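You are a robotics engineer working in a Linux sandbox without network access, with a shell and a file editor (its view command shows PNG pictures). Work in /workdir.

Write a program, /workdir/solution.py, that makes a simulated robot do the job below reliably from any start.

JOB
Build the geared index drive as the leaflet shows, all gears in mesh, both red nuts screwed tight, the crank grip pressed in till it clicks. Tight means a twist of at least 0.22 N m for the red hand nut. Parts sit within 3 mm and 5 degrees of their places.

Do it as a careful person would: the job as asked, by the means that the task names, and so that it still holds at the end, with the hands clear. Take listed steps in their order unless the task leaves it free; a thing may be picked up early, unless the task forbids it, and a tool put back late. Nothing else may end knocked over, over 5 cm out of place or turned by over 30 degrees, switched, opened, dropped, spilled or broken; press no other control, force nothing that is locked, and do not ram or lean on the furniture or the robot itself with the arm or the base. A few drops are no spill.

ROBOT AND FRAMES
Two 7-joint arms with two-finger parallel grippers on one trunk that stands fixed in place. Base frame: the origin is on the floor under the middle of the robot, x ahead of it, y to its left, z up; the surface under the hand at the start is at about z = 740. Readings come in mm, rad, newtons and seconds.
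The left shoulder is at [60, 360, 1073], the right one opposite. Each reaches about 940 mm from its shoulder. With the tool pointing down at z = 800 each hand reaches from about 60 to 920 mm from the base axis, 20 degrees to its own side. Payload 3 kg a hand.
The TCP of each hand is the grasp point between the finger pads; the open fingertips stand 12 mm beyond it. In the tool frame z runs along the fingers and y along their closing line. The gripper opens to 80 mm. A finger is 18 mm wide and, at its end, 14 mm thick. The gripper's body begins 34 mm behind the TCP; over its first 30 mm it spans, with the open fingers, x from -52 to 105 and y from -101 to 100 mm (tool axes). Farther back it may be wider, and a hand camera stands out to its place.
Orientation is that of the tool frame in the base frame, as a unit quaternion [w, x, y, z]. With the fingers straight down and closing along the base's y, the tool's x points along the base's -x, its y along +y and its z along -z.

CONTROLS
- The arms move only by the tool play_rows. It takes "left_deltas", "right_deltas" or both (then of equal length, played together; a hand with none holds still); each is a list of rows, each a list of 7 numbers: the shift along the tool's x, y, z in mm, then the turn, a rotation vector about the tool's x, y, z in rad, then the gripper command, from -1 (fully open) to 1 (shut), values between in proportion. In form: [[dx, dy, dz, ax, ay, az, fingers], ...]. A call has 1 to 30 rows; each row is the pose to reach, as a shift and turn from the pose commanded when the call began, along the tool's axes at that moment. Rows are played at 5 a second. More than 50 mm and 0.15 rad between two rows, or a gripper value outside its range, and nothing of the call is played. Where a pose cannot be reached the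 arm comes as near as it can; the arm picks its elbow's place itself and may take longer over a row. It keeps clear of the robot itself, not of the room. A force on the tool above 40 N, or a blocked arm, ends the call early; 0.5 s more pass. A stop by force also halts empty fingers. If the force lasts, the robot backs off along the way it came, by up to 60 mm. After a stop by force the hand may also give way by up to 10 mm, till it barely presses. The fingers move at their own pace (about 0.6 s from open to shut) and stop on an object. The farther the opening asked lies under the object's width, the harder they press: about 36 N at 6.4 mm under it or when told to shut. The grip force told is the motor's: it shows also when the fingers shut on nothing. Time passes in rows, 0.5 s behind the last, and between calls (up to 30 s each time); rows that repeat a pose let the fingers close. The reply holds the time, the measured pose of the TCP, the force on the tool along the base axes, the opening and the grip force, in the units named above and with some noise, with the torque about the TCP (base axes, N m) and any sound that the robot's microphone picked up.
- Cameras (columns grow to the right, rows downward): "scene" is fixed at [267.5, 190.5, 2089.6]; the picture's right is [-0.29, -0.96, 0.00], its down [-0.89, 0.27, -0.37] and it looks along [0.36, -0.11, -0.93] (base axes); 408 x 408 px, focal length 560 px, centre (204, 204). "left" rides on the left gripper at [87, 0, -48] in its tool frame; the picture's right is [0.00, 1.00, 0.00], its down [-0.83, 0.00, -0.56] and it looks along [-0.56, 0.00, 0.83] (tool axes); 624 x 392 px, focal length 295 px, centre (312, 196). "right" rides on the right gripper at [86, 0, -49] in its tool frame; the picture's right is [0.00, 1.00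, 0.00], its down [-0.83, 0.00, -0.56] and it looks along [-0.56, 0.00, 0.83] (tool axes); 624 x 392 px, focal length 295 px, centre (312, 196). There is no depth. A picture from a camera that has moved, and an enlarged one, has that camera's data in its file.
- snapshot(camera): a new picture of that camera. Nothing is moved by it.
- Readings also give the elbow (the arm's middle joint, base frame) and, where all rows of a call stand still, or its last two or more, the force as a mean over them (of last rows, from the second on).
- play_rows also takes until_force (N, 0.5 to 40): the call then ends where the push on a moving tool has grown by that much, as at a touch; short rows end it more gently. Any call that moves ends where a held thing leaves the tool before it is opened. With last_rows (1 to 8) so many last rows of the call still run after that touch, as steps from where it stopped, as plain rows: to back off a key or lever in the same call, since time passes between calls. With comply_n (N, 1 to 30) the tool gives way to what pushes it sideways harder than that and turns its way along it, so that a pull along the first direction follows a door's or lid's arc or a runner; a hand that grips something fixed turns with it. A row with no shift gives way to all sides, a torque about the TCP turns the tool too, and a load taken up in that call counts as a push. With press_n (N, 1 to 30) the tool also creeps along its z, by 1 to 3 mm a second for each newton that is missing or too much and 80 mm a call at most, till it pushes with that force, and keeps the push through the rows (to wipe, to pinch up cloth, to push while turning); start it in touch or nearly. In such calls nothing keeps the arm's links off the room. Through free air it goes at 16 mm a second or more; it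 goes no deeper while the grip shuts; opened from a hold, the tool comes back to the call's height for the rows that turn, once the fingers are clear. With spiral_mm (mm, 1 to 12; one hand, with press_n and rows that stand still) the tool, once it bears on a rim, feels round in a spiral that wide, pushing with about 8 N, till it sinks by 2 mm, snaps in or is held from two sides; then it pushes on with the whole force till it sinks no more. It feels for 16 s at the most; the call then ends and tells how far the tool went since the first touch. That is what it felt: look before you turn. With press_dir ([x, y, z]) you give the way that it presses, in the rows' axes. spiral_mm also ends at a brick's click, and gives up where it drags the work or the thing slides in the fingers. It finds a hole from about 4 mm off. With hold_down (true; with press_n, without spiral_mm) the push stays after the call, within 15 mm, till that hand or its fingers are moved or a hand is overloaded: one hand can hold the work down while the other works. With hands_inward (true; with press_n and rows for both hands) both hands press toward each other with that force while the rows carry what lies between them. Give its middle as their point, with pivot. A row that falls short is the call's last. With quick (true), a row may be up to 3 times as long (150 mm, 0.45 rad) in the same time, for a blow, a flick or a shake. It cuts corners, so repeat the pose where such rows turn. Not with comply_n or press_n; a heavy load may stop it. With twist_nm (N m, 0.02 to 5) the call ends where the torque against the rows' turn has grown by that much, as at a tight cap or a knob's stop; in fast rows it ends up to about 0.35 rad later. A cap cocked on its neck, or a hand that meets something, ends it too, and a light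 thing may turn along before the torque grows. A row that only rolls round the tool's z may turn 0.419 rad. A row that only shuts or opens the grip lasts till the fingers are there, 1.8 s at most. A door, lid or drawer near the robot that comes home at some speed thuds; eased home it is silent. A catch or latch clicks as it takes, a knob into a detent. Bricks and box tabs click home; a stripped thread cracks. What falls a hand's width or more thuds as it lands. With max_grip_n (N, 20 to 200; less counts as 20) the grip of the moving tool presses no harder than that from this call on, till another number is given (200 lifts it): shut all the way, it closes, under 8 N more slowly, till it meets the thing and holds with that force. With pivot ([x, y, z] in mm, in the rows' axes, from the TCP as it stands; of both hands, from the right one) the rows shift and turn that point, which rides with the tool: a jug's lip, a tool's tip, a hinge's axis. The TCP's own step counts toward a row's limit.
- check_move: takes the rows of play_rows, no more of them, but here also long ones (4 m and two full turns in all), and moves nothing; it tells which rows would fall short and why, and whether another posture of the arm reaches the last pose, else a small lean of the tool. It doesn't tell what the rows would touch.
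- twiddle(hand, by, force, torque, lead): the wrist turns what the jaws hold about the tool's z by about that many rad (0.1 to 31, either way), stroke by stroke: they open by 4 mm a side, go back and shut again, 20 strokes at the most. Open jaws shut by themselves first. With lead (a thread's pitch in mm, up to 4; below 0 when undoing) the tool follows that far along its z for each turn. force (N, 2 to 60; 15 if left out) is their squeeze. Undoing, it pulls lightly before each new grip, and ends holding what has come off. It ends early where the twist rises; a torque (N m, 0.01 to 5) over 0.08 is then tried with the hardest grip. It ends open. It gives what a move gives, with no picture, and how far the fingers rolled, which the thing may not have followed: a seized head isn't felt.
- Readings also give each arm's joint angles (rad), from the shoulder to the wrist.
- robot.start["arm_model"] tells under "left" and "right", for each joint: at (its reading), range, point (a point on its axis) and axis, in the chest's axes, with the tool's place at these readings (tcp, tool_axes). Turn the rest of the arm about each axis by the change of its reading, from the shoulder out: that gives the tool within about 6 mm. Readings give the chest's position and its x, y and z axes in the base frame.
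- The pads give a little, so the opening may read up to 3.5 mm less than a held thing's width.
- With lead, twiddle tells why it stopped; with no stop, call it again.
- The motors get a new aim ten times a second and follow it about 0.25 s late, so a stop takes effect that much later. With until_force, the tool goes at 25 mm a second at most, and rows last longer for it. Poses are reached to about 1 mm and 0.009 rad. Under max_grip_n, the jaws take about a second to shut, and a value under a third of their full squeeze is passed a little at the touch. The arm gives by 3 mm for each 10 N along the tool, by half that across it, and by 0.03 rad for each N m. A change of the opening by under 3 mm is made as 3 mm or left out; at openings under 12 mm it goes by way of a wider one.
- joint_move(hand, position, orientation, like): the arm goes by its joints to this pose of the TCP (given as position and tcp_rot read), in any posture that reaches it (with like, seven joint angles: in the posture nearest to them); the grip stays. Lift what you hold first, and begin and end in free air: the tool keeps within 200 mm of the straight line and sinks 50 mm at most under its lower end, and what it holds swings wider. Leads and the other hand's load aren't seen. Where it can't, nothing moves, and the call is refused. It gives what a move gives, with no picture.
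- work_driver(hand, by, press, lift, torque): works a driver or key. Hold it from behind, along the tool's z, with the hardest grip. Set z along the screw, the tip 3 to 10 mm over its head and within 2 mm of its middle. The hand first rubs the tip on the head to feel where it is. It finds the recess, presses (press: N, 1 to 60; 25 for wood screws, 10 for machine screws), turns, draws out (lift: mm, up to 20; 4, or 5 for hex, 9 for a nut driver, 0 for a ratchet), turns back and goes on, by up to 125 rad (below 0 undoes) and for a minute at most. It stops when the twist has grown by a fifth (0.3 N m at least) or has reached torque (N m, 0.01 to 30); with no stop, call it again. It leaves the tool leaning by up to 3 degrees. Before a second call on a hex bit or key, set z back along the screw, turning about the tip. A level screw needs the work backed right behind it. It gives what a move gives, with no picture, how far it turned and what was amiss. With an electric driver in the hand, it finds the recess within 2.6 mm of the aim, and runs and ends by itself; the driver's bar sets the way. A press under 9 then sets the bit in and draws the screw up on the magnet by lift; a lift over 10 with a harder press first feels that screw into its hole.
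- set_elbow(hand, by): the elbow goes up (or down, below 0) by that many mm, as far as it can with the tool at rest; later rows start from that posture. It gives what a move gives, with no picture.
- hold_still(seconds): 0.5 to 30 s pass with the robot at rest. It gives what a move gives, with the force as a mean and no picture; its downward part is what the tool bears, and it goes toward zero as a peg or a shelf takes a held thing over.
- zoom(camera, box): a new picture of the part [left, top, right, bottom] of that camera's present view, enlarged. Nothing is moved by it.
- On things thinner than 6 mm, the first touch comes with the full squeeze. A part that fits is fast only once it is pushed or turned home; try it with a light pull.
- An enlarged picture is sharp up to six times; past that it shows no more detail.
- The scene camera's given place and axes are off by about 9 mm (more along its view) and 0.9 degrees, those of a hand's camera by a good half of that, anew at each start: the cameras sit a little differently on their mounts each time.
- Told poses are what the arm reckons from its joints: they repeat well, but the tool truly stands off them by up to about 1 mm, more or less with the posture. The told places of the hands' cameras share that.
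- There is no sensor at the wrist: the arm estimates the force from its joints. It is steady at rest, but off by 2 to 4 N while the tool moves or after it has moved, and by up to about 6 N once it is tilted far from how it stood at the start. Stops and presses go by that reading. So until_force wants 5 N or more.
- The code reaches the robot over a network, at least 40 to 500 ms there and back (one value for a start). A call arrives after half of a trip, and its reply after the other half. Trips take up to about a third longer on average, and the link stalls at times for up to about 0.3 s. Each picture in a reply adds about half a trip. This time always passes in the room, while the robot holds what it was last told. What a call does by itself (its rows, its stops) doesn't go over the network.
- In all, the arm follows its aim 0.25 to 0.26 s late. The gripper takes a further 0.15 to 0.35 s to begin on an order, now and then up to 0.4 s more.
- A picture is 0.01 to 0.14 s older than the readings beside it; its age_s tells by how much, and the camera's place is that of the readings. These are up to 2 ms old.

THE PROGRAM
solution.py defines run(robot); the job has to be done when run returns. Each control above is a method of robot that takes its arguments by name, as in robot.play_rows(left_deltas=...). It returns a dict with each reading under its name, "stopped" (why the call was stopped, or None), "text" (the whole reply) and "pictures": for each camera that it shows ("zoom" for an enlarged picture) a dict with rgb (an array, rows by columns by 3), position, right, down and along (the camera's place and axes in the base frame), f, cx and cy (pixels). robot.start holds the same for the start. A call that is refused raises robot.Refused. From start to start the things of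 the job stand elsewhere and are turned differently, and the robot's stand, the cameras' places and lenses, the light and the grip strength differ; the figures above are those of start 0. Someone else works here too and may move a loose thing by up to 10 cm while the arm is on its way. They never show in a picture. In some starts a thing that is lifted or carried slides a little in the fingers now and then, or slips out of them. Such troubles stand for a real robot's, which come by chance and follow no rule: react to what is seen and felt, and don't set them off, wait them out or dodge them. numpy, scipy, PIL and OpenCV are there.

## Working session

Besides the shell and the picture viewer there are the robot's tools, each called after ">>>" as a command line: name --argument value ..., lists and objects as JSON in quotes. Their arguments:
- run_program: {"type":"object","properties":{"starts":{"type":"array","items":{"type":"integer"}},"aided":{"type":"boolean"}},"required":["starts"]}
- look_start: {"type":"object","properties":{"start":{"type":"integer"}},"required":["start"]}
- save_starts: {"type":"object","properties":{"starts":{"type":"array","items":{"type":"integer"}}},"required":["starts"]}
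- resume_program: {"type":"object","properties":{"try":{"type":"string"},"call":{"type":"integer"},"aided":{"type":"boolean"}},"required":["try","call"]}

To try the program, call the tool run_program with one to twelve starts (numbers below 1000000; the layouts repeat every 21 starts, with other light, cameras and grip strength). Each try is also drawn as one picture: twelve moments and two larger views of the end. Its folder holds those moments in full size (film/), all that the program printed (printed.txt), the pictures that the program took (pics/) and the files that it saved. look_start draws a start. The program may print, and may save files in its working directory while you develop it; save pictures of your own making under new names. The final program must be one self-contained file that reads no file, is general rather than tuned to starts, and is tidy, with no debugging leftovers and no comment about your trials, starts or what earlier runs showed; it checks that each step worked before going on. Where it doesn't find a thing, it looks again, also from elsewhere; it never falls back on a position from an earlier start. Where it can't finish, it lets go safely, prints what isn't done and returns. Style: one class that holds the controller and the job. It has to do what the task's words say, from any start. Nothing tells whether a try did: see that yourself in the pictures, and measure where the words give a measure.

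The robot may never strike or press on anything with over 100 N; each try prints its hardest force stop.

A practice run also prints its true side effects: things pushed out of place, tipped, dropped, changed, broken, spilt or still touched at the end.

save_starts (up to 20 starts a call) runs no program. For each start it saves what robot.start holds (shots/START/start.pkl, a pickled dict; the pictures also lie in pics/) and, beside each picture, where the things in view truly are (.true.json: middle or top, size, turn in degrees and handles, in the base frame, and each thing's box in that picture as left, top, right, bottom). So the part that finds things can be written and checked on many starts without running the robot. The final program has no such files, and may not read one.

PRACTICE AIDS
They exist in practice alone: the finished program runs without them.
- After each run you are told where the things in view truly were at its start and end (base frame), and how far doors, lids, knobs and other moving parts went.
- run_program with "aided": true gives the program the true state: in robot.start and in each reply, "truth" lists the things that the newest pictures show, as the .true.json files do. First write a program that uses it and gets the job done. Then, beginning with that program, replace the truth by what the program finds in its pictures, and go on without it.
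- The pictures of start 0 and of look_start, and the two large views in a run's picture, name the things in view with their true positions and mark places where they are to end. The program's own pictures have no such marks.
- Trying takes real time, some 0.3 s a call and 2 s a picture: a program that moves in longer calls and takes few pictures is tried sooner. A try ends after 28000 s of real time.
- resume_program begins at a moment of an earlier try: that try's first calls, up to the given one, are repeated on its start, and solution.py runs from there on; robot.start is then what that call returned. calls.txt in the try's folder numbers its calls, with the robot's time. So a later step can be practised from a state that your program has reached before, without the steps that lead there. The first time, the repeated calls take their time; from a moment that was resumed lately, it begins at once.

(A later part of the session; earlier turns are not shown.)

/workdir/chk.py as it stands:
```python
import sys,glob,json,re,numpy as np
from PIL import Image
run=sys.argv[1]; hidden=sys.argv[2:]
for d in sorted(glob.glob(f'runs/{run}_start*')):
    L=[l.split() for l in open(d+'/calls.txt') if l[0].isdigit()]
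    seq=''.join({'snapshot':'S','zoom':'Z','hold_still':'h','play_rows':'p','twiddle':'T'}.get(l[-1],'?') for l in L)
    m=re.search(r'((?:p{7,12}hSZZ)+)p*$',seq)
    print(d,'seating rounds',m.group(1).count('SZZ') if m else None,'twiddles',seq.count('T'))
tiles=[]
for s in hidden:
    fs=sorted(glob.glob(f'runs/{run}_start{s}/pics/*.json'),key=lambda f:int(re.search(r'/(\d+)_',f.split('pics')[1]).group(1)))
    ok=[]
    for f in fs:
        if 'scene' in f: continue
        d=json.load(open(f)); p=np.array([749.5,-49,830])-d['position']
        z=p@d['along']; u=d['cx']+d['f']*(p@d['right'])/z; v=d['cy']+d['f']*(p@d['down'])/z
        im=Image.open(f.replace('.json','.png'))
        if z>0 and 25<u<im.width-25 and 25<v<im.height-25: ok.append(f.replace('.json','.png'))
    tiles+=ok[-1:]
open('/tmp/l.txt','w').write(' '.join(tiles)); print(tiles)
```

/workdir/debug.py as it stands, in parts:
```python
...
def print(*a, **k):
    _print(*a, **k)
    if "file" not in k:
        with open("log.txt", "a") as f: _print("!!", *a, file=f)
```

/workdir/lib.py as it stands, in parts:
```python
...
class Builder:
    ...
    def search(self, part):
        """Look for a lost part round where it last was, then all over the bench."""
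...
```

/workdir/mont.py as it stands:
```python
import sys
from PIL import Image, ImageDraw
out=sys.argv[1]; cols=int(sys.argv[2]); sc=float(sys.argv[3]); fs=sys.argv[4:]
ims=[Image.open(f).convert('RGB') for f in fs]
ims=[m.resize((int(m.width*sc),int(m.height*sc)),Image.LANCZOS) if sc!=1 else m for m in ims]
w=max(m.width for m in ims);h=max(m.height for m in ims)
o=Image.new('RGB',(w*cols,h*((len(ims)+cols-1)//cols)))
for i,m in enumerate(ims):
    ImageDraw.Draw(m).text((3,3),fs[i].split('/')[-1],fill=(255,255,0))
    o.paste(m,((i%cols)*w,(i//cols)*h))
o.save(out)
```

>>> run_program --starts '[4201,4206,4211,4212,4213,4214,4215,4216,4217,4218,4219,4220]' --aided false

```text
start 4201: the program ran to its end; ended at 1561 s after 603 calls; force stops 0; side effects: none; picture: runs/036_start4201/film.png
truly, at the start (base frame, mm): short white spacer middle [564.0, 281.0, 753.0], turned -95.0 degrees; short white spacer middle [569.0, 341.0, 753.0], turned -95.0 degrees; tall blue spacer middle [574.0, 401.0, 759.0], turned -95.0 degrees; middle gear middle [680.0, -161.0, 752.0], turned -79.0 degrees; crank gear middle [823.0, 317.0, 760.0], turned -86.0 degrees; walnut pinion middle [575.0, -316.0, 746.0], turned -94.0 degrees; marked index gear middle [811.0, -330.0, 752.0], turned -109.0 degrees; beech pillar middle [628.0, 276.0, 771.0], turned -95.0 degrees; beech pillar middle [633.0, 336.0, 771.0], turned -95.0 degrees; cherry bridge middle [865.0, 87.0, 746.0], turned -91.0 degrees; crank arm middle [761.0, 431.0, 746.0], turned -73.0 degrees; red hand nut middle [819.0, -124.0, 749.0], turned -72.0 degrees; red hand nut middle [801.0, -212.0, 749.0], turned -72.0 degrees; crank grip middle [638.0, 395.0, 771.0], turned -95.0 degrees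; drive base middle [730.0, 70.0, 785.0], turned -90.0 degrees; peg board middle [601.0, 341.0, 751.0], turned -95.0 degrees
truly, at the end (base frame, mm): middle gear middle [749.0, 114.0, 778.0], turned 90.0 degrees; crank gear middle [687.0, 150.0, 786.0], turned -76.0 degrees; walnut pinion middle [749.0, 114.0, 784.0], turned -90.0 degrees; marked index gear middle [749.0, 30.0, 791.0], turned -83.0 degrees; beech pillar middle [749.0, 181.0, 780.0], turned -111.0 degrees; beech pillar middle [749.0, -49.0, 780.0], turned 174.0 degrees; cherry bridge middle [749.0, 66.0, 809.0], turned -90.0 degrees; crank arm middle [684.0, 163.0, 800.0], turned 104.0 degrees; red hand nut middle [749.0, -49.0, 824.0], turned -118.0 degrees; red hand nut middle [749.0, 181.0, 824.0], turned -58.0 degrees; crank grip middle [679.0, 180.0, 816.0], turned -111.0 degrees; peg board middle [601.0, 341.0, 751.0], turned -95.0 degrees
The drive is built.

start 4206: the program ran to its end; ended at 1302 s after 592 calls; force stops 0; side effects: none; picture: runs/036_start4206/film.png
truly, at the start (base frame, mm): short white spacer middle [667.0, 274.0, 753.0], turned -79.0 degrees; short white spacer middle [655.0, 333.0, 753.0], turned -79.0 degrees; tall blue spacer middle [643.0, 392.0, 759.0], turned -79.0 degrees; middle gear middle [673.0, -152.0, 752.0], turned -99.0 degrees; crank gear middle [820.0, 312.0, 760.0], turned -88.0 degrees; walnut pinion middle [668.0, -305.0, 746.0], turned -69.0 degrees; marked index gear middle [818.0, -327.0, 752.0], turned -111.0 degrees; beech pillar middle [731.0, 287.0, 771.0], turned -79.0 degrees; beech pillar middle [719.0, 346.0, 771.0], turned -79.0 degrees; cherry bridge middle [896.0, 157.0, 746.0], turned -85.0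 degrees; crank arm middle [826.0, 405.0, 746.0], turned -116.0 degrees; red hand nut middle [810.0, -194.0, 749.0], turned -122.0 degrees; red hand nut middle [888.0, -95.0, 749.0], turned -68.0 degrees; crank grip middle [707.0, 405.0, 771.0], turned -79.0 degrees; peg board middle [687.0, 342.0, 751.0], turned -79.0 degrees; drive base middle [730.0, 70.0, 785.0], turned -90.0 degrees
truly, at the end (base frame, mm): middle gear middle [749.0, 114.0, 778.0], turned 0.0 degrees; crank gear middle [687.0, 151.0, 786.0], turned -77.0 degrees; walnut pinion middle [749.0, 114.0, 784.0], turned -90.0 degrees; marked index gear middle [749.0, 30.0, 791.0], turned -84.0 degrees; beech pillar middle [749.0, 181.0, 780.0], turned -81.0 degrees; beech pillar middle [749.0, -49.0, 780.0], turned -168.0 degrees; cherry bridge middle [749.0, 66.0, 809.0], turned -90.0 degrees; crank arm middle [684.0, 164.0, 800.0], turned 103.0 degrees; red hand nut middle [749.0, -49.0, 824.0], turned -117.0 degrees; red hand nut middle [749.0, 181.0, 824.0], turned 128.0 degrees; crank grip middle [680.0, 181.0, 816.0], turned -94.0 degrees; peg board middle [686.0, 342.0, 751.0], turned -79.0 degrees
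Trouble: something lies where the part was to be put
Trouble: the crank grip slipped out of the fingers
The drive is built.

start 4211: the program ran to its end; ended at 1335 s after 574 calls; force stops 0; side effects: none; picture: runs/036_start4211/film.png
truly, at the start (base frame, mm): short white spacer middle [620.0, 305.0, 753.0], turned -103.0 degrees; short white spacer middle [634.0, 363.0, 753.0], turned -103.0 degrees; tall blue spacer middle [648.0, 422.0, 759.0], turned -103.0 degrees; middle gear middle [644.0, -178.0, 752.0], turned -50.0 degrees; crank gear middle [841.0, 310.0, 760.0], turned -59.0 degrees; walnut pinion middle [643.0, -309.0, 746.0], turned -53.0 degrees; marked index gear middle [791.0, -312.0, 752.0], turned -85.0 degrees; beech pillar middle [683.0, 290.0, 771.0], turned -103.0 degrees; beech pillar middle [697.0, 348.0, 771.0], turned -103.0 degrees; cherry bridge middle [862.0, 100.0, 746.0], turned -90.0 degrees; crank arm middle [849.0, 396.0, 746.0], turned -70.0 degrees; red hand nut middle [757.0, -187.0, 749.0], turned -106.0 degrees; red hand nut middle [863.0, -109.0, 749.0], turned -101.0 degrees; crank grip middle [711.0, 407.0, 771.0], turned -103.0 degrees; drive base middle [730.0, 70.0, 785.0], turned -90.0 degrees; peg board middle [666.0, 358.0, 751.0], turned -103.0 degrees
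truly, at the end (base frame, mm): middle gear middle [749.0, 114.0, 778.0], turned 90.0 degrees; crank gear middle [687.0, 150.0, 786.0], turned -78.0 degrees; walnut pinion middle [750.0, 114.0, 784.0], turned 0.0 degrees; marked index gear middle [749.0, 30.0, 791.0], turned -84.0 degrees; beech pillar middle [749.0, 181.0, 780.0], turned -103.0 degrees; beech pillar middle [749.0, -49.0, 780.0], turned 155.0 degrees; cherry bridge middle [749.0, 66.0, 809.0], turned -90.0 degrees; crank arm middle [684.0, 163.0, 800.0], turned 102.0 degrees; red hand nut middle [749.0, 181.0, 824.0], turned -121.0 degrees; red hand nut middle [749.0, -49.0, 824.0], turned -117.0 degrees; crank grip middle [680.0, 180.0, 816.0], turned -119.0 degrees; peg board middle [666.0, 358.0, 751.0], turned -103.0 degrees
The drive is built.

start 4212: the program ran to its end; ended at 1264 s after 559 calls; force stops 0; side effects: none; picture: runs/036_start4212/film.png
truly, at the start (base frame, mm): short white spacer middle [585.0, 289.0, 753.0], turned -95.0 degrees; short white spacer middle [590.0, 349.0, 753.0], turned -95.0 degrees; tall blue spacer middle [596.0, 409.0, 759.0], turned -95.0 degrees; middle gear middle [688.0, -146.0, 752.0], turned -90.0 degrees; crank gear middle [836.0, 284.0, 760.0], turned -120.0 degrees; walnut pinion middle [600.0, -337.0, 746.0], turned -109.0 degrees; marked index gear middle [862.0, -323.0, 752.0], turned -88.0 degrees; beech pillar middle [649.0, 283.0, 771.0], turned -95.0 degrees; beech pillar middle [655.0, 343.0, 771.0], turned -95.0 degrees; cherry bridge middle [859.0, 58.0, 746.0], turned -89.0 degrees; crank arm middle [787.0, 374.0, 746.0], turned -78.0 degrees; red hand nut middle [877.0, -117.0, 749.0], turned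 -87.0 degrees; red hand nut middle [841.0, -182.0, 749.0], turned -70.0 degrees; crank grip middle [661.0, 402.0, 771.0], turned -95.0 degrees; peg board middle [623.0, 348.0, 751.0], turned -95.0 degrees; drive base middle [730.0, 70.0, 785.0], turned -90.0 degrees
truly, at the end (base frame, mm): middle gear middle [749.0, 114.0, 778.0], turned 0.0 degrees; crank gear middle [687.0, 150.0, 786.0], turned -74.0 degrees; walnut pinion middle [749.0, 114.0, 784.0], turned -90.0 degrees; marked index gear middle [749.0, 30.0, 791.0], turned -84.0 degrees; beech pillar middle [749.0, -50.0, 780.0], turned 174.0 degrees; beech pillar middle [749.0, 181.0, 780.0], turned -138.0 degrees; cherry bridge middle [750.0, 66.0, 809.0], turned -90.0 degrees; crank arm middle [683.0, 163.0, 800.0], turned 106.0 degrees; red hand nut middle [749.0, 181.0, 824.0], turned -117.0 degrees; red hand nut middle [749.0, -49.0, 824.0], turned -57.0 degrees; crank grip middle [678.0, 180.0, 816.0], turned -109.0 degrees; peg board middle [623.0, 348.0, 751.0], turned -95.0 degrees
Trouble: the crank arm slipped out of the fingers
The drive is built.

start 4213: the program ran to its end; ended at 1263 s after 571 calls; force stops 0; side effects: none; picture: runs/036_start4213/film.png
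truly, at the start (base frame, mm): short white spacer middle [627.0, 317.0, 753.0], turned -105.0 degrees; short white spacer middle [642.0, 375.0, 753.0], turned -105.0 degrees; tall blue spacer middle [657.0, 433.0, 759.0], turned -105.0 degrees; middle gear middle [651.0, -170.0, 752.0], turned -90.0 degrees; crank gear middle [838.0, 289.0, 760.0], turned -68.0 degrees; walnut pinion middle [652.0, -344.0, 746.0], turned -104.0 degrees; marked index gear middle [834.0, -282.0, 752.0], turned -89.0 degrees; beech pillar middle [690.0, 300.0, 771.0], turned -105.0 degrees; beech pillar middle [705.0, 358.0, 771.0], turned -105.0 degrees; cherry bridge middle [854.0, 36.0, 746.0], turned -89.0 degrees; crank arm middle [810.0, 404.0, 746.0], turned -115.0 degrees; red hand nut middle [741.0, -173.0, 749.0], turned -69.0 degrees; red hand nut middle [771.0, -112.0, 749.0], turned -100.0 degrees; crank grip middle [720.0, 416.0, 771.0], turned -105.0 degrees; drive base middle [730.0, 70.0, 785.0], turned -90.0 degrees; peg board middle [674.0, 369.0, 751.0], turned -105.0 degrees
truly, at the end (base frame, mm): middle gear middle [749.0, 114.0, 778.0], turned 1.0 degrees; crank gear middle [687.0, 150.0, 786.0], turned -77.0 degrees; walnut pinion middle [749.0, 115.0, 784.0], turned -89.0 degrees; marked index gear middle [749.0, 30.0, 791.0], turned -84.0 degrees; beech pillar middle [749.0, 182.0, 780.0], turned -129.0 degrees; beech pillar middle [749.0, -49.0, 780.0], turned 156.0 degrees; cherry bridge middle [749.0, 67.0, 809.0], turned -90.0 degrees; crank arm middle [684.0, 163.0, 800.0], turned 103.0 degrees; red hand nut middle [749.0, -49.0, 824.0], turned -57.0 degrees; red hand nut middle [749.0, 181.0, 824.0], turned 178.0 degrees; crank grip middle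 [680.0, 180.0, 816.0], turned -115.0 degrees; peg board middle [674.0, 369.0, 751.0], turned -105.0 degrees
The drive is built.

start 4214: the program ran to its end; ended at 2842 s after 1093 calls; force stops 0; side effects: none; picture: runs/036_start4214/film.png
truly, at the start (base frame, mm): short white spacer middle [601.0, 286.0, 753.0], turned -75.0 degrees; short white spacer middle [586.0, 344.0, 753.0], turned -75.0 degrees; tall blue spacer middle [571.0, 402.0, 759.0], turned -75.0 degrees; middle gear middle [648.0, -172.0, 752.0], turned -76.0 degrees; crank gear middle [834.0, 286.0, 760.0], turned -52.0 degrees; walnut pinion middle [652.0, -324.0, 746.0], turned -68.0 degrees; marked index gear middle [785.0, -314.0, 752.0], turned -97.0 degrees; beech pillar middle [664.0, 302.0, 771.0], turned -75.0 degrees; beech pillar middle [649.0, 360.0, 771.0], turned -75.0 degrees; cherry bridge middle [874.0, 96.0, 746.0], turned -90.0 degrees; crank arm middle [810.0, 408.0, 746.0], turned -127.0 degrees; red hand nut middle [792.0, -113.0, 749.0], turned -91.0 degrees; red hand nut middle [875.0, -202.0, 749.0], turned -66.0 degrees; crank grip middle [634.0, 418.0, 771.0], turned -75.0 degrees; peg board middle [617.0, 355.0, 751.0], turned -75.0 degrees; drive base middle [730.0, 70.0, 785.0], turned -90.0 degrees
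truly, at the end (base frame, mm): middle gear middle [751.0, 114.0, 778.0], turned 91.0 degrees; crank gear middle [689.0, 151.0, 786.0], turned -77.0 degrees; walnut pinion middle [751.0, 114.0, 784.0], turned 1.0 degrees; marked index gear middle [750.0, 30.0, 791.0], turned -85.0 degrees; beech pillar middle [751.0, 181.0, 780.0], turned -81.0 degrees; beech pillar middle [750.0, -48.0, 780.0], turned -138.0 degrees; cherry bridge middle [751.0, 67.0, 809.0], turned -90.0 degrees; crank arm middle [686.0, 164.0, 800.0], turned 103.0 degrees; red hand nut middle [751.0, 181.0, 824.0], turned -174.0 degrees; red hand nut middle [750.0, -49.0, 824.0], turned -58.0 degrees; crank grip middle [682.0, 181.0, 816.0], turned -92.0 degrees; peg board middle [617.0, 355.0, 751.0], turned -75.0 degrees
Trouble: the blue spacer slipped out of the fingers
Trouble: the pillar slipped out of the fingers
Trouble: the pillar slipped out of the fingers
Trouble: the bridge couldn't be brought within reach
Trouble: the bridge couldn't be brought within reach
The drive is built.

start 4215: the program ran to its end; ended at 1354 s after 635 calls; force stops 0; side effects: none; picture: runs/036_start4215/film.png
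truly, at the start (base frame, mm): short white spacer middle [620.0, 350.0, 753.0], turned -104.0 degrees; short white spacer middle [634.0, 408.0, 753.0], turned -104.0 degrees; tall blue spacer middle [649.0, 466.0, 759.0], turned -104.0 degrees; middle gear middle [676.0, -168.0, 752.0], turned -67.0 degrees; crank gear middle [859.0, 324.0, 760.0], turned -92.0 degrees; walnut pinion middle [669.0, -321.0, 746.0], turned -76.0 degrees; marked index gear middle [847.0, -303.0, 752.0], turned -81.0 degrees; beech pillar middle [683.0, 334.0, 771.0], turned -104.0 degrees; beech pillar middle [697.0, 392.0, 771.0], turned -104.0 degrees; cherry bridge middle [873.0, 66.0, 746.0], turned -95.0 degrees; crank arm middle [794.0, 422.0, 746.0], turned -64.0 degrees; red hand nut middle [813.0, -144.0, 749.0], turned -85.0 degrees; red hand nut middle [888.0, -102.0, 749.0], turned -74.0 degrees; crank grip middle [712.0, 450.0, 771.0], turned -104.0 degrees; drive base middle [730.0, 70.0, 785.0], turned -90.0 degrees; peg board middle [667.0, 403.0, 751.0], turned -104.0 degrees
truly, at the end (base frame, mm): middle gear middle [749.0, 114.0, 778.0], turned 90.0 degrees; crank gear middle [687.0, 150.0, 786.0], turned -76.0 degrees; walnut pinion middle [749.0, 115.0, 784.0], turned 0.0 degrees; marked index gear middle [749.0, 30.0, 791.0], turned -84.0 degrees; beech pillar middle [749.0, 182.0, 780.0], turned -128.0 degrees; beech pillar middle [749.0, -49.0, 780.0], turned 159.0 degrees; cherry bridge middle [750.0, 66.0, 809.0], turned -90.0 degrees; crank arm middle [683.0, 163.0, 800.0], turned 104.0 degrees; red hand nut middle [749.0, -49.0, 824.0], turned -57.0 degrees; red hand nut middle [749.0, 181.0, 824.0], turned -177.0 degrees; crank grip middle [679.0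, 180.0, 816.0], turned -141.0 degrees; peg board middle [666.0, 403.0, 751.0], turned -104.0 degrees
Trouble: the white spacer slipped out of the fingers
Trouble: the crank grip slipped out of the fingers
The drive is built.

start 4216: the program ran to its end; ended at 1333 s after 611 calls; force stops 0; side effects: none; picture: runs/036_start4216/film.png
truly, at the start (base frame, mm): short white spacer middle [612.0, 367.0, 753.0], turned -121.0 degrees; short white spacer middle [643.0, 419.0, 753.0], turned -121.0 degrees; tall blue spacer middle [674.0, 471.0, 759.0], turned -121.0 degrees; middle gear middle [663.0, -201.0, 752.0], turned -87.0 degrees; crank gear middle [868.0, 305.0, 760.0], turned -89.0 degrees; walnut pinion middle [698.0, -334.0, 746.0], turned -111.0 degrees; marked index gear middle [829.0, -324.0, 752.0], turned -86.0 degrees; beech pillar middle [668.0, 334.0, 771.0], turned -121.0 degrees; beech pillar middle [699.0, 386.0, 771.0], turned -121.0 degrees; cherry bridge middle [871.0, 50.0, 746.0], turned -81.0 degrees; crank arm middle [935.0, 362.0, 746.0], turned -75.0 degrees; red hand nut middle [781.0, -120.0, 749.0], turned -104.0 degrees; red hand nut middle [764.0, -188.0, 749.0], turned -125.0 degrees; crank grip middle [730.0, 437.0, 771.0], turned -121.0 degrees; drive base middle [730.0, 70.0, 785.0], turned -90.0 degrees; peg board middle [672.0, 405.0, 751.0], turned -121.0 degrees
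truly, at the end (base frame, mm): middle gear middle [749.0, 114.0, 778.0], turned -90.0 degrees; crank gear middle [687.0, 150.0, 786.0], turned -76.0 degrees; walnut pinion middle [749.0, 115.0, 784.0], turned -90.0 degrees; marked index gear middle [749.0, 30.0, 791.0], turned -84.0 degrees; beech pillar middle [749.0, 181.0, 780.0], turned -116.0 degrees; beech pillar middle [749.0, -49.0, 780.0], turned 156.0 degrees; cherry bridge middle [749.0, 67.0, 809.0], turned -90.0 degrees; crank arm middle [684.0, 163.0, 800.0], turned 104.0 degrees; red hand nut middle [749.0, 181.0, 824.0], turned -117.0 degrees; crank grip middle [680.0, 180.0, 817.0], turned -135.0 degrees; peg board middle [672.0, 405.0, 751.0], turned -121.0 degrees
Trouble: the nut isn't where it was seen
The drive is built.

start 4217: the program ran to its end; ended at 1493 s after 662 calls; force stops 0; side effects: none; picture: runs/036_start4217/film.png
truly, at the start (base frame, mm): short white spacer middle [669.0, 282.0, 753.0], turned -70.0 degrees; short white spacer middle [648.0, 338.0, 753.0], turned -70.0 degrees; tall blue spacer middle [627.0, 395.0, 759.0], turned -70.0 degrees; middle gear middle [703.0, -187.0, 752.0], turned -96.0 degrees; crank gear middle [814.0, 284.0, 760.0], turned -86.0 degrees; walnut pinion middle [644.0, -336.0, 746.0], turned -76.0 degrees; marked index gear middle [866.0, -309.0, 752.0], turned -93.0 degrees; beech pillar middle [730.0, 305.0, 771.0], turned -70.0 degrees; beech pillar middle [709.0, 361.0, 771.0], turned -70.0 degrees; cherry bridge middle [864.0, 103.0, 746.0], turned -94.0 degrees; crank arm middle [825.0, 367.0, 746.0], turned -125.0 degrees; red hand nut middle [865.0, -98.0, 749.0], turned -109.0 degrees; red hand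 nut middle [815.0, -159.0, 749.0], turned -110.0 degrees; crank grip middle [688.0, 417.0, 771.0], turned -70.0 degrees; peg board middle [677.0, 352.0, 751.0], turned -70.0 degrees; drive base middle [730.0, 70.0, 785.0], turned -90.0 degrees
truly, at the end (base frame, mm): middle gear middle [749.0, 114.0, 778.0], turned -89.0 degrees; crank gear middle [687.0, 150.0, 786.0], turned -75.0 degrees; walnut pinion middle [749.0, 113.0, 784.0], turned 1.0 degrees; marked index gear middle [749.0, 30.0, 791.0], turned -84.0 degrees; beech pillar middle [749.0, 181.0, 780.0], turned -70.0 degrees; beech pillar middle [749.0, -50.0, 780.0], turned -158.0 degrees; cherry bridge middle [749.0, 66.0, 809.0], turned -90.0 degrees; crank arm middle [683.0, 163.0, 800.0], turned 105.0 degrees; red hand nut middle [749.0, -49.0, 824.0], turned -115.0 degrees; red hand nut middle [749.0, 181.0, 824.0], turned -116.0 degrees; crank grip middle [679.0, 180.0, 817.0], turned -83.0 degrees; peg board middle [677.0, 352.0, 751.0], turned -70.0 degrees
Trouble: the index gear slipped out of the fingers
Trouble: the nut slipped out of the fingers
The drive is built.

start 4218: the program ran to its end; ended at 1320 s after 582 calls; force stops 0; side effects: none; picture: runs/036_start4218/film.png
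truly, at the start (base frame, mm): short white spacer middle [612.0, 314.0, 753.0], turned -70.0 degrees; short white spacer middle [592.0, 371.0, 753.0], turned -70.0 degrees; tall blue spacer middle [572.0, 427.0, 759.0], turned -70.0 degrees; middle gear middle [653.0, -173.0, 752.0], turned -64.0 degrees; crank gear middle [839.0, 294.0, 760.0], turned -102.0 degrees; walnut pinion middle [707.0, -334.0, 746.0], turned -92.0 degrees; marked index gear middle [837.0, -316.0, 752.0], turned -86.0 degrees; beech pillar middle [674.0, 336.0, 771.0], turned -70.0 degrees; beech pillar middle [653.0, 393.0, 771.0], turned -70.0 degrees; cherry bridge middle [884.0, 89.0, 746.0], turned -86.0 degrees; crank arm middle [908.0, 352.0, 746.0], turned -82.0 degrees; red hand nut middle [774.0, -203.0, 749.0], turned -109.0 degrees; red hand nut middle [827.0, -114.0, 749.0], turned -90.0 degrees; crank grip middle [633.0, 449.0, 771.0], turned -70.0 degrees; peg board middle [622.0, 384.0, 751.0], turned -70.0 degrees; drive base middle [730.0, 70.0, 785.0], turned -90.0 degrees
truly, at the end (base frame, mm): middle gear middle [749.0, 114.0, 778.0], turned 90.0 degrees; crank gear middle [687.0, 150.0, 786.0], turned -77.0 degrees; walnut pinion middle [749.0, 114.0, 784.0], turned -90.0 degrees; marked index gear middle [749.0, 30.0, 791.0], turned -84.0 degrees; beech pillar middle [749.0, 180.0, 780.0], turned -71.0 degrees; beech pillar middle [749.0, -50.0, 780.0], turned -157.0 degrees; cherry bridge middle [750.0, 65.0, 809.0], turned -90.0 degrees; crank arm middle [684.0, 163.0, 800.0], turned 103.0 degrees; red hand nut middle [749.0, -49.0, 824.0], turned -117.0 degrees; red hand nut middle [749.0, 181.0, 824.0], turned -173.0 degrees; crank grip middle [680.0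, 180.0, 817.0], turned -100.0 degrees; peg board middle [622.0, 384.0, 751.0], turned -70.0 degrees
Trouble: the pinion slipped out of the fingers
The drive is built.

start 4219: the program ran to its end; ended at 1320 s after 589 calls; force stops 0; side effects: none; picture: runs/036_start4219/film.png
truly, at the start (base frame, mm): short white spacer middle [646.0, 298.0, 753.0], turned -67.0 degrees; short white spacer middle [623.0, 353.0, 753.0], turned -67.0 degrees; tall blue spacer middle [599.0, 408.0, 759.0], turned -67.0 degrees; middle gear middle [654.0, -200.0, 752.0], turned -94.0 degrees; crank gear middle [934.0, 275.0, 760.0], turned -101.0 degrees; walnut pinion middle [638.0, -335.0, 746.0], turned -93.0 degrees; marked index gear middle [842.0, -322.0, 752.0], turned -72.0 degrees; beech pillar middle [706.0, 323.0, 771.0], turned -67.0 degrees; beech pillar middle [683.0, 379.0, 771.0], turned -67.0 degrees; cherry bridge middle [890.0, 64.0, 746.0], turned -91.0 degrees; crank arm middle [846.0, 421.0, 746.0], turned -53.0 degrees; red hand nut middle [747.0, -166.0, 749.0], turned -54.0 degrees; red hand nut middle [819.0, -155.0, 749.0], turned -60.0 degrees; crank grip middle [659.0, 434.0, 771.0], turned -67.0 degrees; peg board middle [652.0, 368.0, 751.0], turned -67.0 degrees; drive base middle [730.0, 70.0, 785.0], turned -90.0 degrees
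truly, at the end (base frame, mm): middle gear middle [751.0, 115.0, 778.0], turned 43.0 degrees; crank gear middle [689.0, 152.0, 786.0], turned -164.0 degrees; walnut pinion middle [751.0, 115.0, 784.0], turned -45.0 degrees; marked index gear middle [751.0, 31.0, 791.0], turned -43.0 degrees; beech pillar middle [751.0, 182.0, 780.0], turned -82.0 degrees; beech pillar middle [751.0, -48.0, 780.0], turned -158.0 degrees; cherry bridge middle [751.0, 67.0, 809.0], turned -90.0 degrees; crank arm middle [685.0, 165.0, 800.0], turned 106.0 degrees; red hand nut middle [751.0, 182.0, 824.0], turned -113.0 degrees; crank grip middle [680.0, 181.0, 817.0], turned -110.0 degrees; peg board middle [651.0, 368.0, 751.0], turned -67.0 degrees
The drive is built.

start 4220: the program ran to its end; ended at 1240 s after 570 calls; force stops 0; side effects: none; picture: runs/036_start4220/film.png
truly, at the start (base frame, mm): short white spacer middle [656.0, 308.0, 753.0], turned -76.0 degrees; short white spacer middle [642.0, 366.0, 753.0], turned -76.0 degrees; tall blue spacer middle [627.0, 424.0, 759.0], turned -76.0 degrees; middle gear middle [706.0, -178.0, 752.0], turned -86.0 degrees; crank gear middle [810.0, 303.0, 760.0], turned -56.0 degrees; walnut pinion middle [592.0, -206.0, 746.0], turned -90.0 degrees; marked index gear middle [780.0, -308.0, 752.0], turned -89.0 degrees; beech pillar middle [719.0, 324.0, 771.0], turned -76.0 degrees; beech pillar middle [705.0, 382.0, 771.0], turned -76.0 degrees; cherry bridge middle [863.0, 37.0, 746.0], turned -92.0 degrees; crank arm middle [870.0, 389.0, 746.0], turned -110.0 degrees; red hand nut middle [800.0, -124.0, 749.0], turned -118.0 degrees; red hand nut middle [841.0, -202.0, 749.0], turned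 -118.0 degrees; crank grip middle [690.0, 440.0, 771.0], turned -76.0 degrees; drive base middle [730.0, 70.0, 785.0], turned -90.0 degrees; peg board middle [672.0, 376.0, 751.0], turned -76.0 degrees
truly, at the end (base frame, mm): middle gear middle [749.0, 113.0, 778.0], turned 1.0 degrees; crank gear middle [687.0, 150.0, 786.0], turned -76.0 degrees; walnut pinion middle [749.0, 113.0, 784.0], turned -89.0 degrees; marked index gear middle [749.0, 29.0, 791.0], turned -84.0 degrees; beech pillar middle [749.0, 181.0, 780.0], turned -81.0 degrees; beech pillar middle [749.0, -50.0, 780.0], turned -159.0 degrees; cherry bridge middle [750.0, 65.0, 809.0], turned -90.0 degrees; crank arm middle [684.0, 163.0, 800.0], turned 104.0 degrees; red hand nut middle [749.0, -49.0, 824.0], turned 123.0 degrees; red hand nut middle [749.0, 181.0, 824.0], turned -116.0 degrees; crank grip middle [680.0, 180.0, 817.0], turned -90.0 degrees; peg board middle [672.0, 376.0, 751.0], turned -76.0 degrees
The drive is built.
```

```bash
cd /workdir && python chk.py 036 4216 4219 && python mont.py /tmp/nuts.png 2 0.8 $(cat /tmp/l.txt); for d in runs/036_start*; do ls $d/pics/*_left.png | sort -t/ -k4 -n | tail -1; done > /tmp/e.txt; python mont.py /tmp/ends_c.png 3 0.7 $(cat /tmp/e.txt); python - <<'E'
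import glob,json,re,numpy as np
run='036_start4214'
fs=sorted(glob.glob(f'runs/{run}/pics/*.json'),key=lambda f:int(re.search(r'/(\d+)_',f.split('pics')[1]).group(1)))
s=''
for f in fs:
    if 'scene' in f: continue
    d=json.load(open(f)); n=int(re.search(r'/(\d+)_',f.split('pics')[1]).group(1))
    if 400<n<1020: s+=f"{f.split('/')[-1][:-5]}{np.round(d['position']).astype(int).tolist()} "
print(s)
E
```

```text
runs/036_start4201 seating rounds 2 twiddles 6
runs/036_start4206 seating rounds 1 twiddles 6
runs/036_start4211 seating rounds 1 twiddles 6
runs/036_start4212 seating rounds 1 twiddles 6
runs/036_start4213 seating rounds 2 twiddles 6
runs/036_start4214 seating rounds 3 twiddles 6
runs/036_start4215 seating rounds 4 twiddles 6
runs/036_start4216 seating rounds 2 twiddles 6
runs/036_start4217 seating rounds 2 twiddles 6
runs/036_start4218 seating rounds 1 twiddles 6
runs/036_start4219 seating rounds 2 twiddles 6
runs/036_start4220 seating rounds 2 twiddles 6
['runs/036_start4216/pics/580_left.png', 'runs/036_start4219/pics/563_zoom.png']
402_zoom[588, 293, 873] 412_left[666, 204, 942] 413_zoom[666, 204, 942] 416_zoom[666, 205, 939] 427_zoom[668, 203, 922] 430_zoom[553, 361, 856] 443_left[588, 476, 990] 446_left[581, 210, 989] 449_left[504, 344, 990] 450_zoom[504, 344, 990] 454_zoom[548, 210, 796] 465_zoom[572, 20, 909] 473_left[511, 147, 978] 476_left[504, -119, 979] 479_left[425, 16, 978] 480_zoom[426, 16, 978] 484_zoom[500, -34, 864] 495_right[750, -134, 942] 496_zoom[750, -134, 942] 499_zoom[749, -134, 939] 510_zoom[749, -135, 920] 515_zoom[756, 338, 831] 526_zoom[499, 53, 825] 534_zoom[934, 200, 886] 541_zoom[858, 395, 929] 544_zoom[894, 290, 886] 550_zoom[891, 295, 931] 553_left[772, 405, 960] 556_left[765, 138, 960] 559_left[686, 273, 960] 564_zoom[894, 291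, 886] 570_zoom[892, 295, 930] 573_left[772, 405, 960] 576_left[766, 139, 960] 579_left[686, 274, 960] 584_zoom[893, 290, 885] 590_zoom[892, 296, 930] 593_left[773, 406, 960] 596_left[766, 139, 960] 599_left[687, 274, 960] 604_zoom[893, 290, 886] 610_zoom[893, 296, 929] 613_left[771, 406, 960] 616_left[764, 139, 959] 619_left[687, 275, 960] 624_zoom[893, 291, 886] 630_zoom[892, 294, 930] 633_left[773, 406, 961] 636_left[765, 139, 960] 639_left[688, 274, 960] 644_zoom[894, 290, 886] 650_zoom[891, 295, 930] 653_left[772, 405, 960] 656_left[764, 138, 961] 659_left[686, 275, 960] 664_zoom[893, 292, 886] 670_zoom[891, 295, 929] 673_left[771, 406, 960] 676_left[763, 139, 960] 679_left[686, 274, 960] 684_zoom[893, 291, 886] 690_zoom[892, 296, 929] 693_left[771, 405, 960] 696_left[765, 138, 960] 699_left[686, 274, 960] 703_zoom[892, 290, 885] 710_zoom[891, 295, 930] 713_left[770, 404, 961] 716_left[763, 138, 960] 719_left[685, 273, 960] 723_zoom[892, 290, 886] 729_zoom[891, 294, 930] 732_left[771, 406, 961] 736_left[764, 138, 961] 739_left[686, 274, 961] 743_zoom[892, 289, 885] 749_zoom[891, 294, 929] 752_left[770, 405, 959] 755_left[763, 138, 960] 758_left[684, 272, 960] 763_zoom[892, 291, 887] 769_zoom[890, 295, 929] 772_left[771, 404, 960] 775_left[764, 138, 960] 778_left[686, 273, 960] 782_zoom[892, 290, 886] 788_zoom[891, 297, 929] 791_left[771, 406, 960] 795_left[764, 139, 961] 798_left[685, 275, 960] 802_zoom[892, 290, 886] 808_zoom[890, 294, 929] 811_left[771, 406, 960] 814_left[764, 138, 959] 817_left[684, 274, 960] 822_zoom[892, 290, 886] 828_zoom[891, 296, 929] 831_left[770, 406, 960] 834_left[763, 139, 960] 837_left[685, 275, 959] 840_left[452, 70, 1021] 843_left[693, 129, 1022] 846_left[703, 350, 1021] 849_left[572, 358, 1020] 852_left[452, 360, 1022] 856_right[692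, -211, 1022] 859_right[572, -249, 1022] 862_right[452, -251, 1021] 868_zoom[892, 291, 885] 874_zoom[890, 295, 930] 877_left[770, 405, 960] 880_left[763, 138, 961] 883_left[685, 274, 960] 887_zoom[891, 290, 886] 893_zoom[890, 295, 929] 896_left[770, 405, 960] 899_left[763, 139, 961] 902_left[684, 273, 959] 907_zoom[892, 290, 886] 913_zoom[890, 296, 929] 916_left[770, 404, 962] 919_left[762, 139, 960] 922_left[685, 274, 961] 926_zoom[891, 290, 886] 932_zoom[889, 295, 930] 935_left[769, 405, 961] 938_left[761, 139, 961] 941_left[684, 274, 960] 945_zoom[804, 351, 830] 955_left[674, 102, 941] 956_zoom[674, 102, 941] 957_zoom[674, 102, 941] 960_zoom[748, 154, 913] 970_zoom[749, 154, 899] 974_zoom[785, -199, 838] 984_zoom[514, 29, 825] 985_zoom[514, 29, 825] 993_zoom[489, 113, 838] 1003_left[674, 224, 914] 1004_zoom[674, 224, 914] 1007_zoom[675, 224, 912] 1008_zoom[675, 224, 912] 
```

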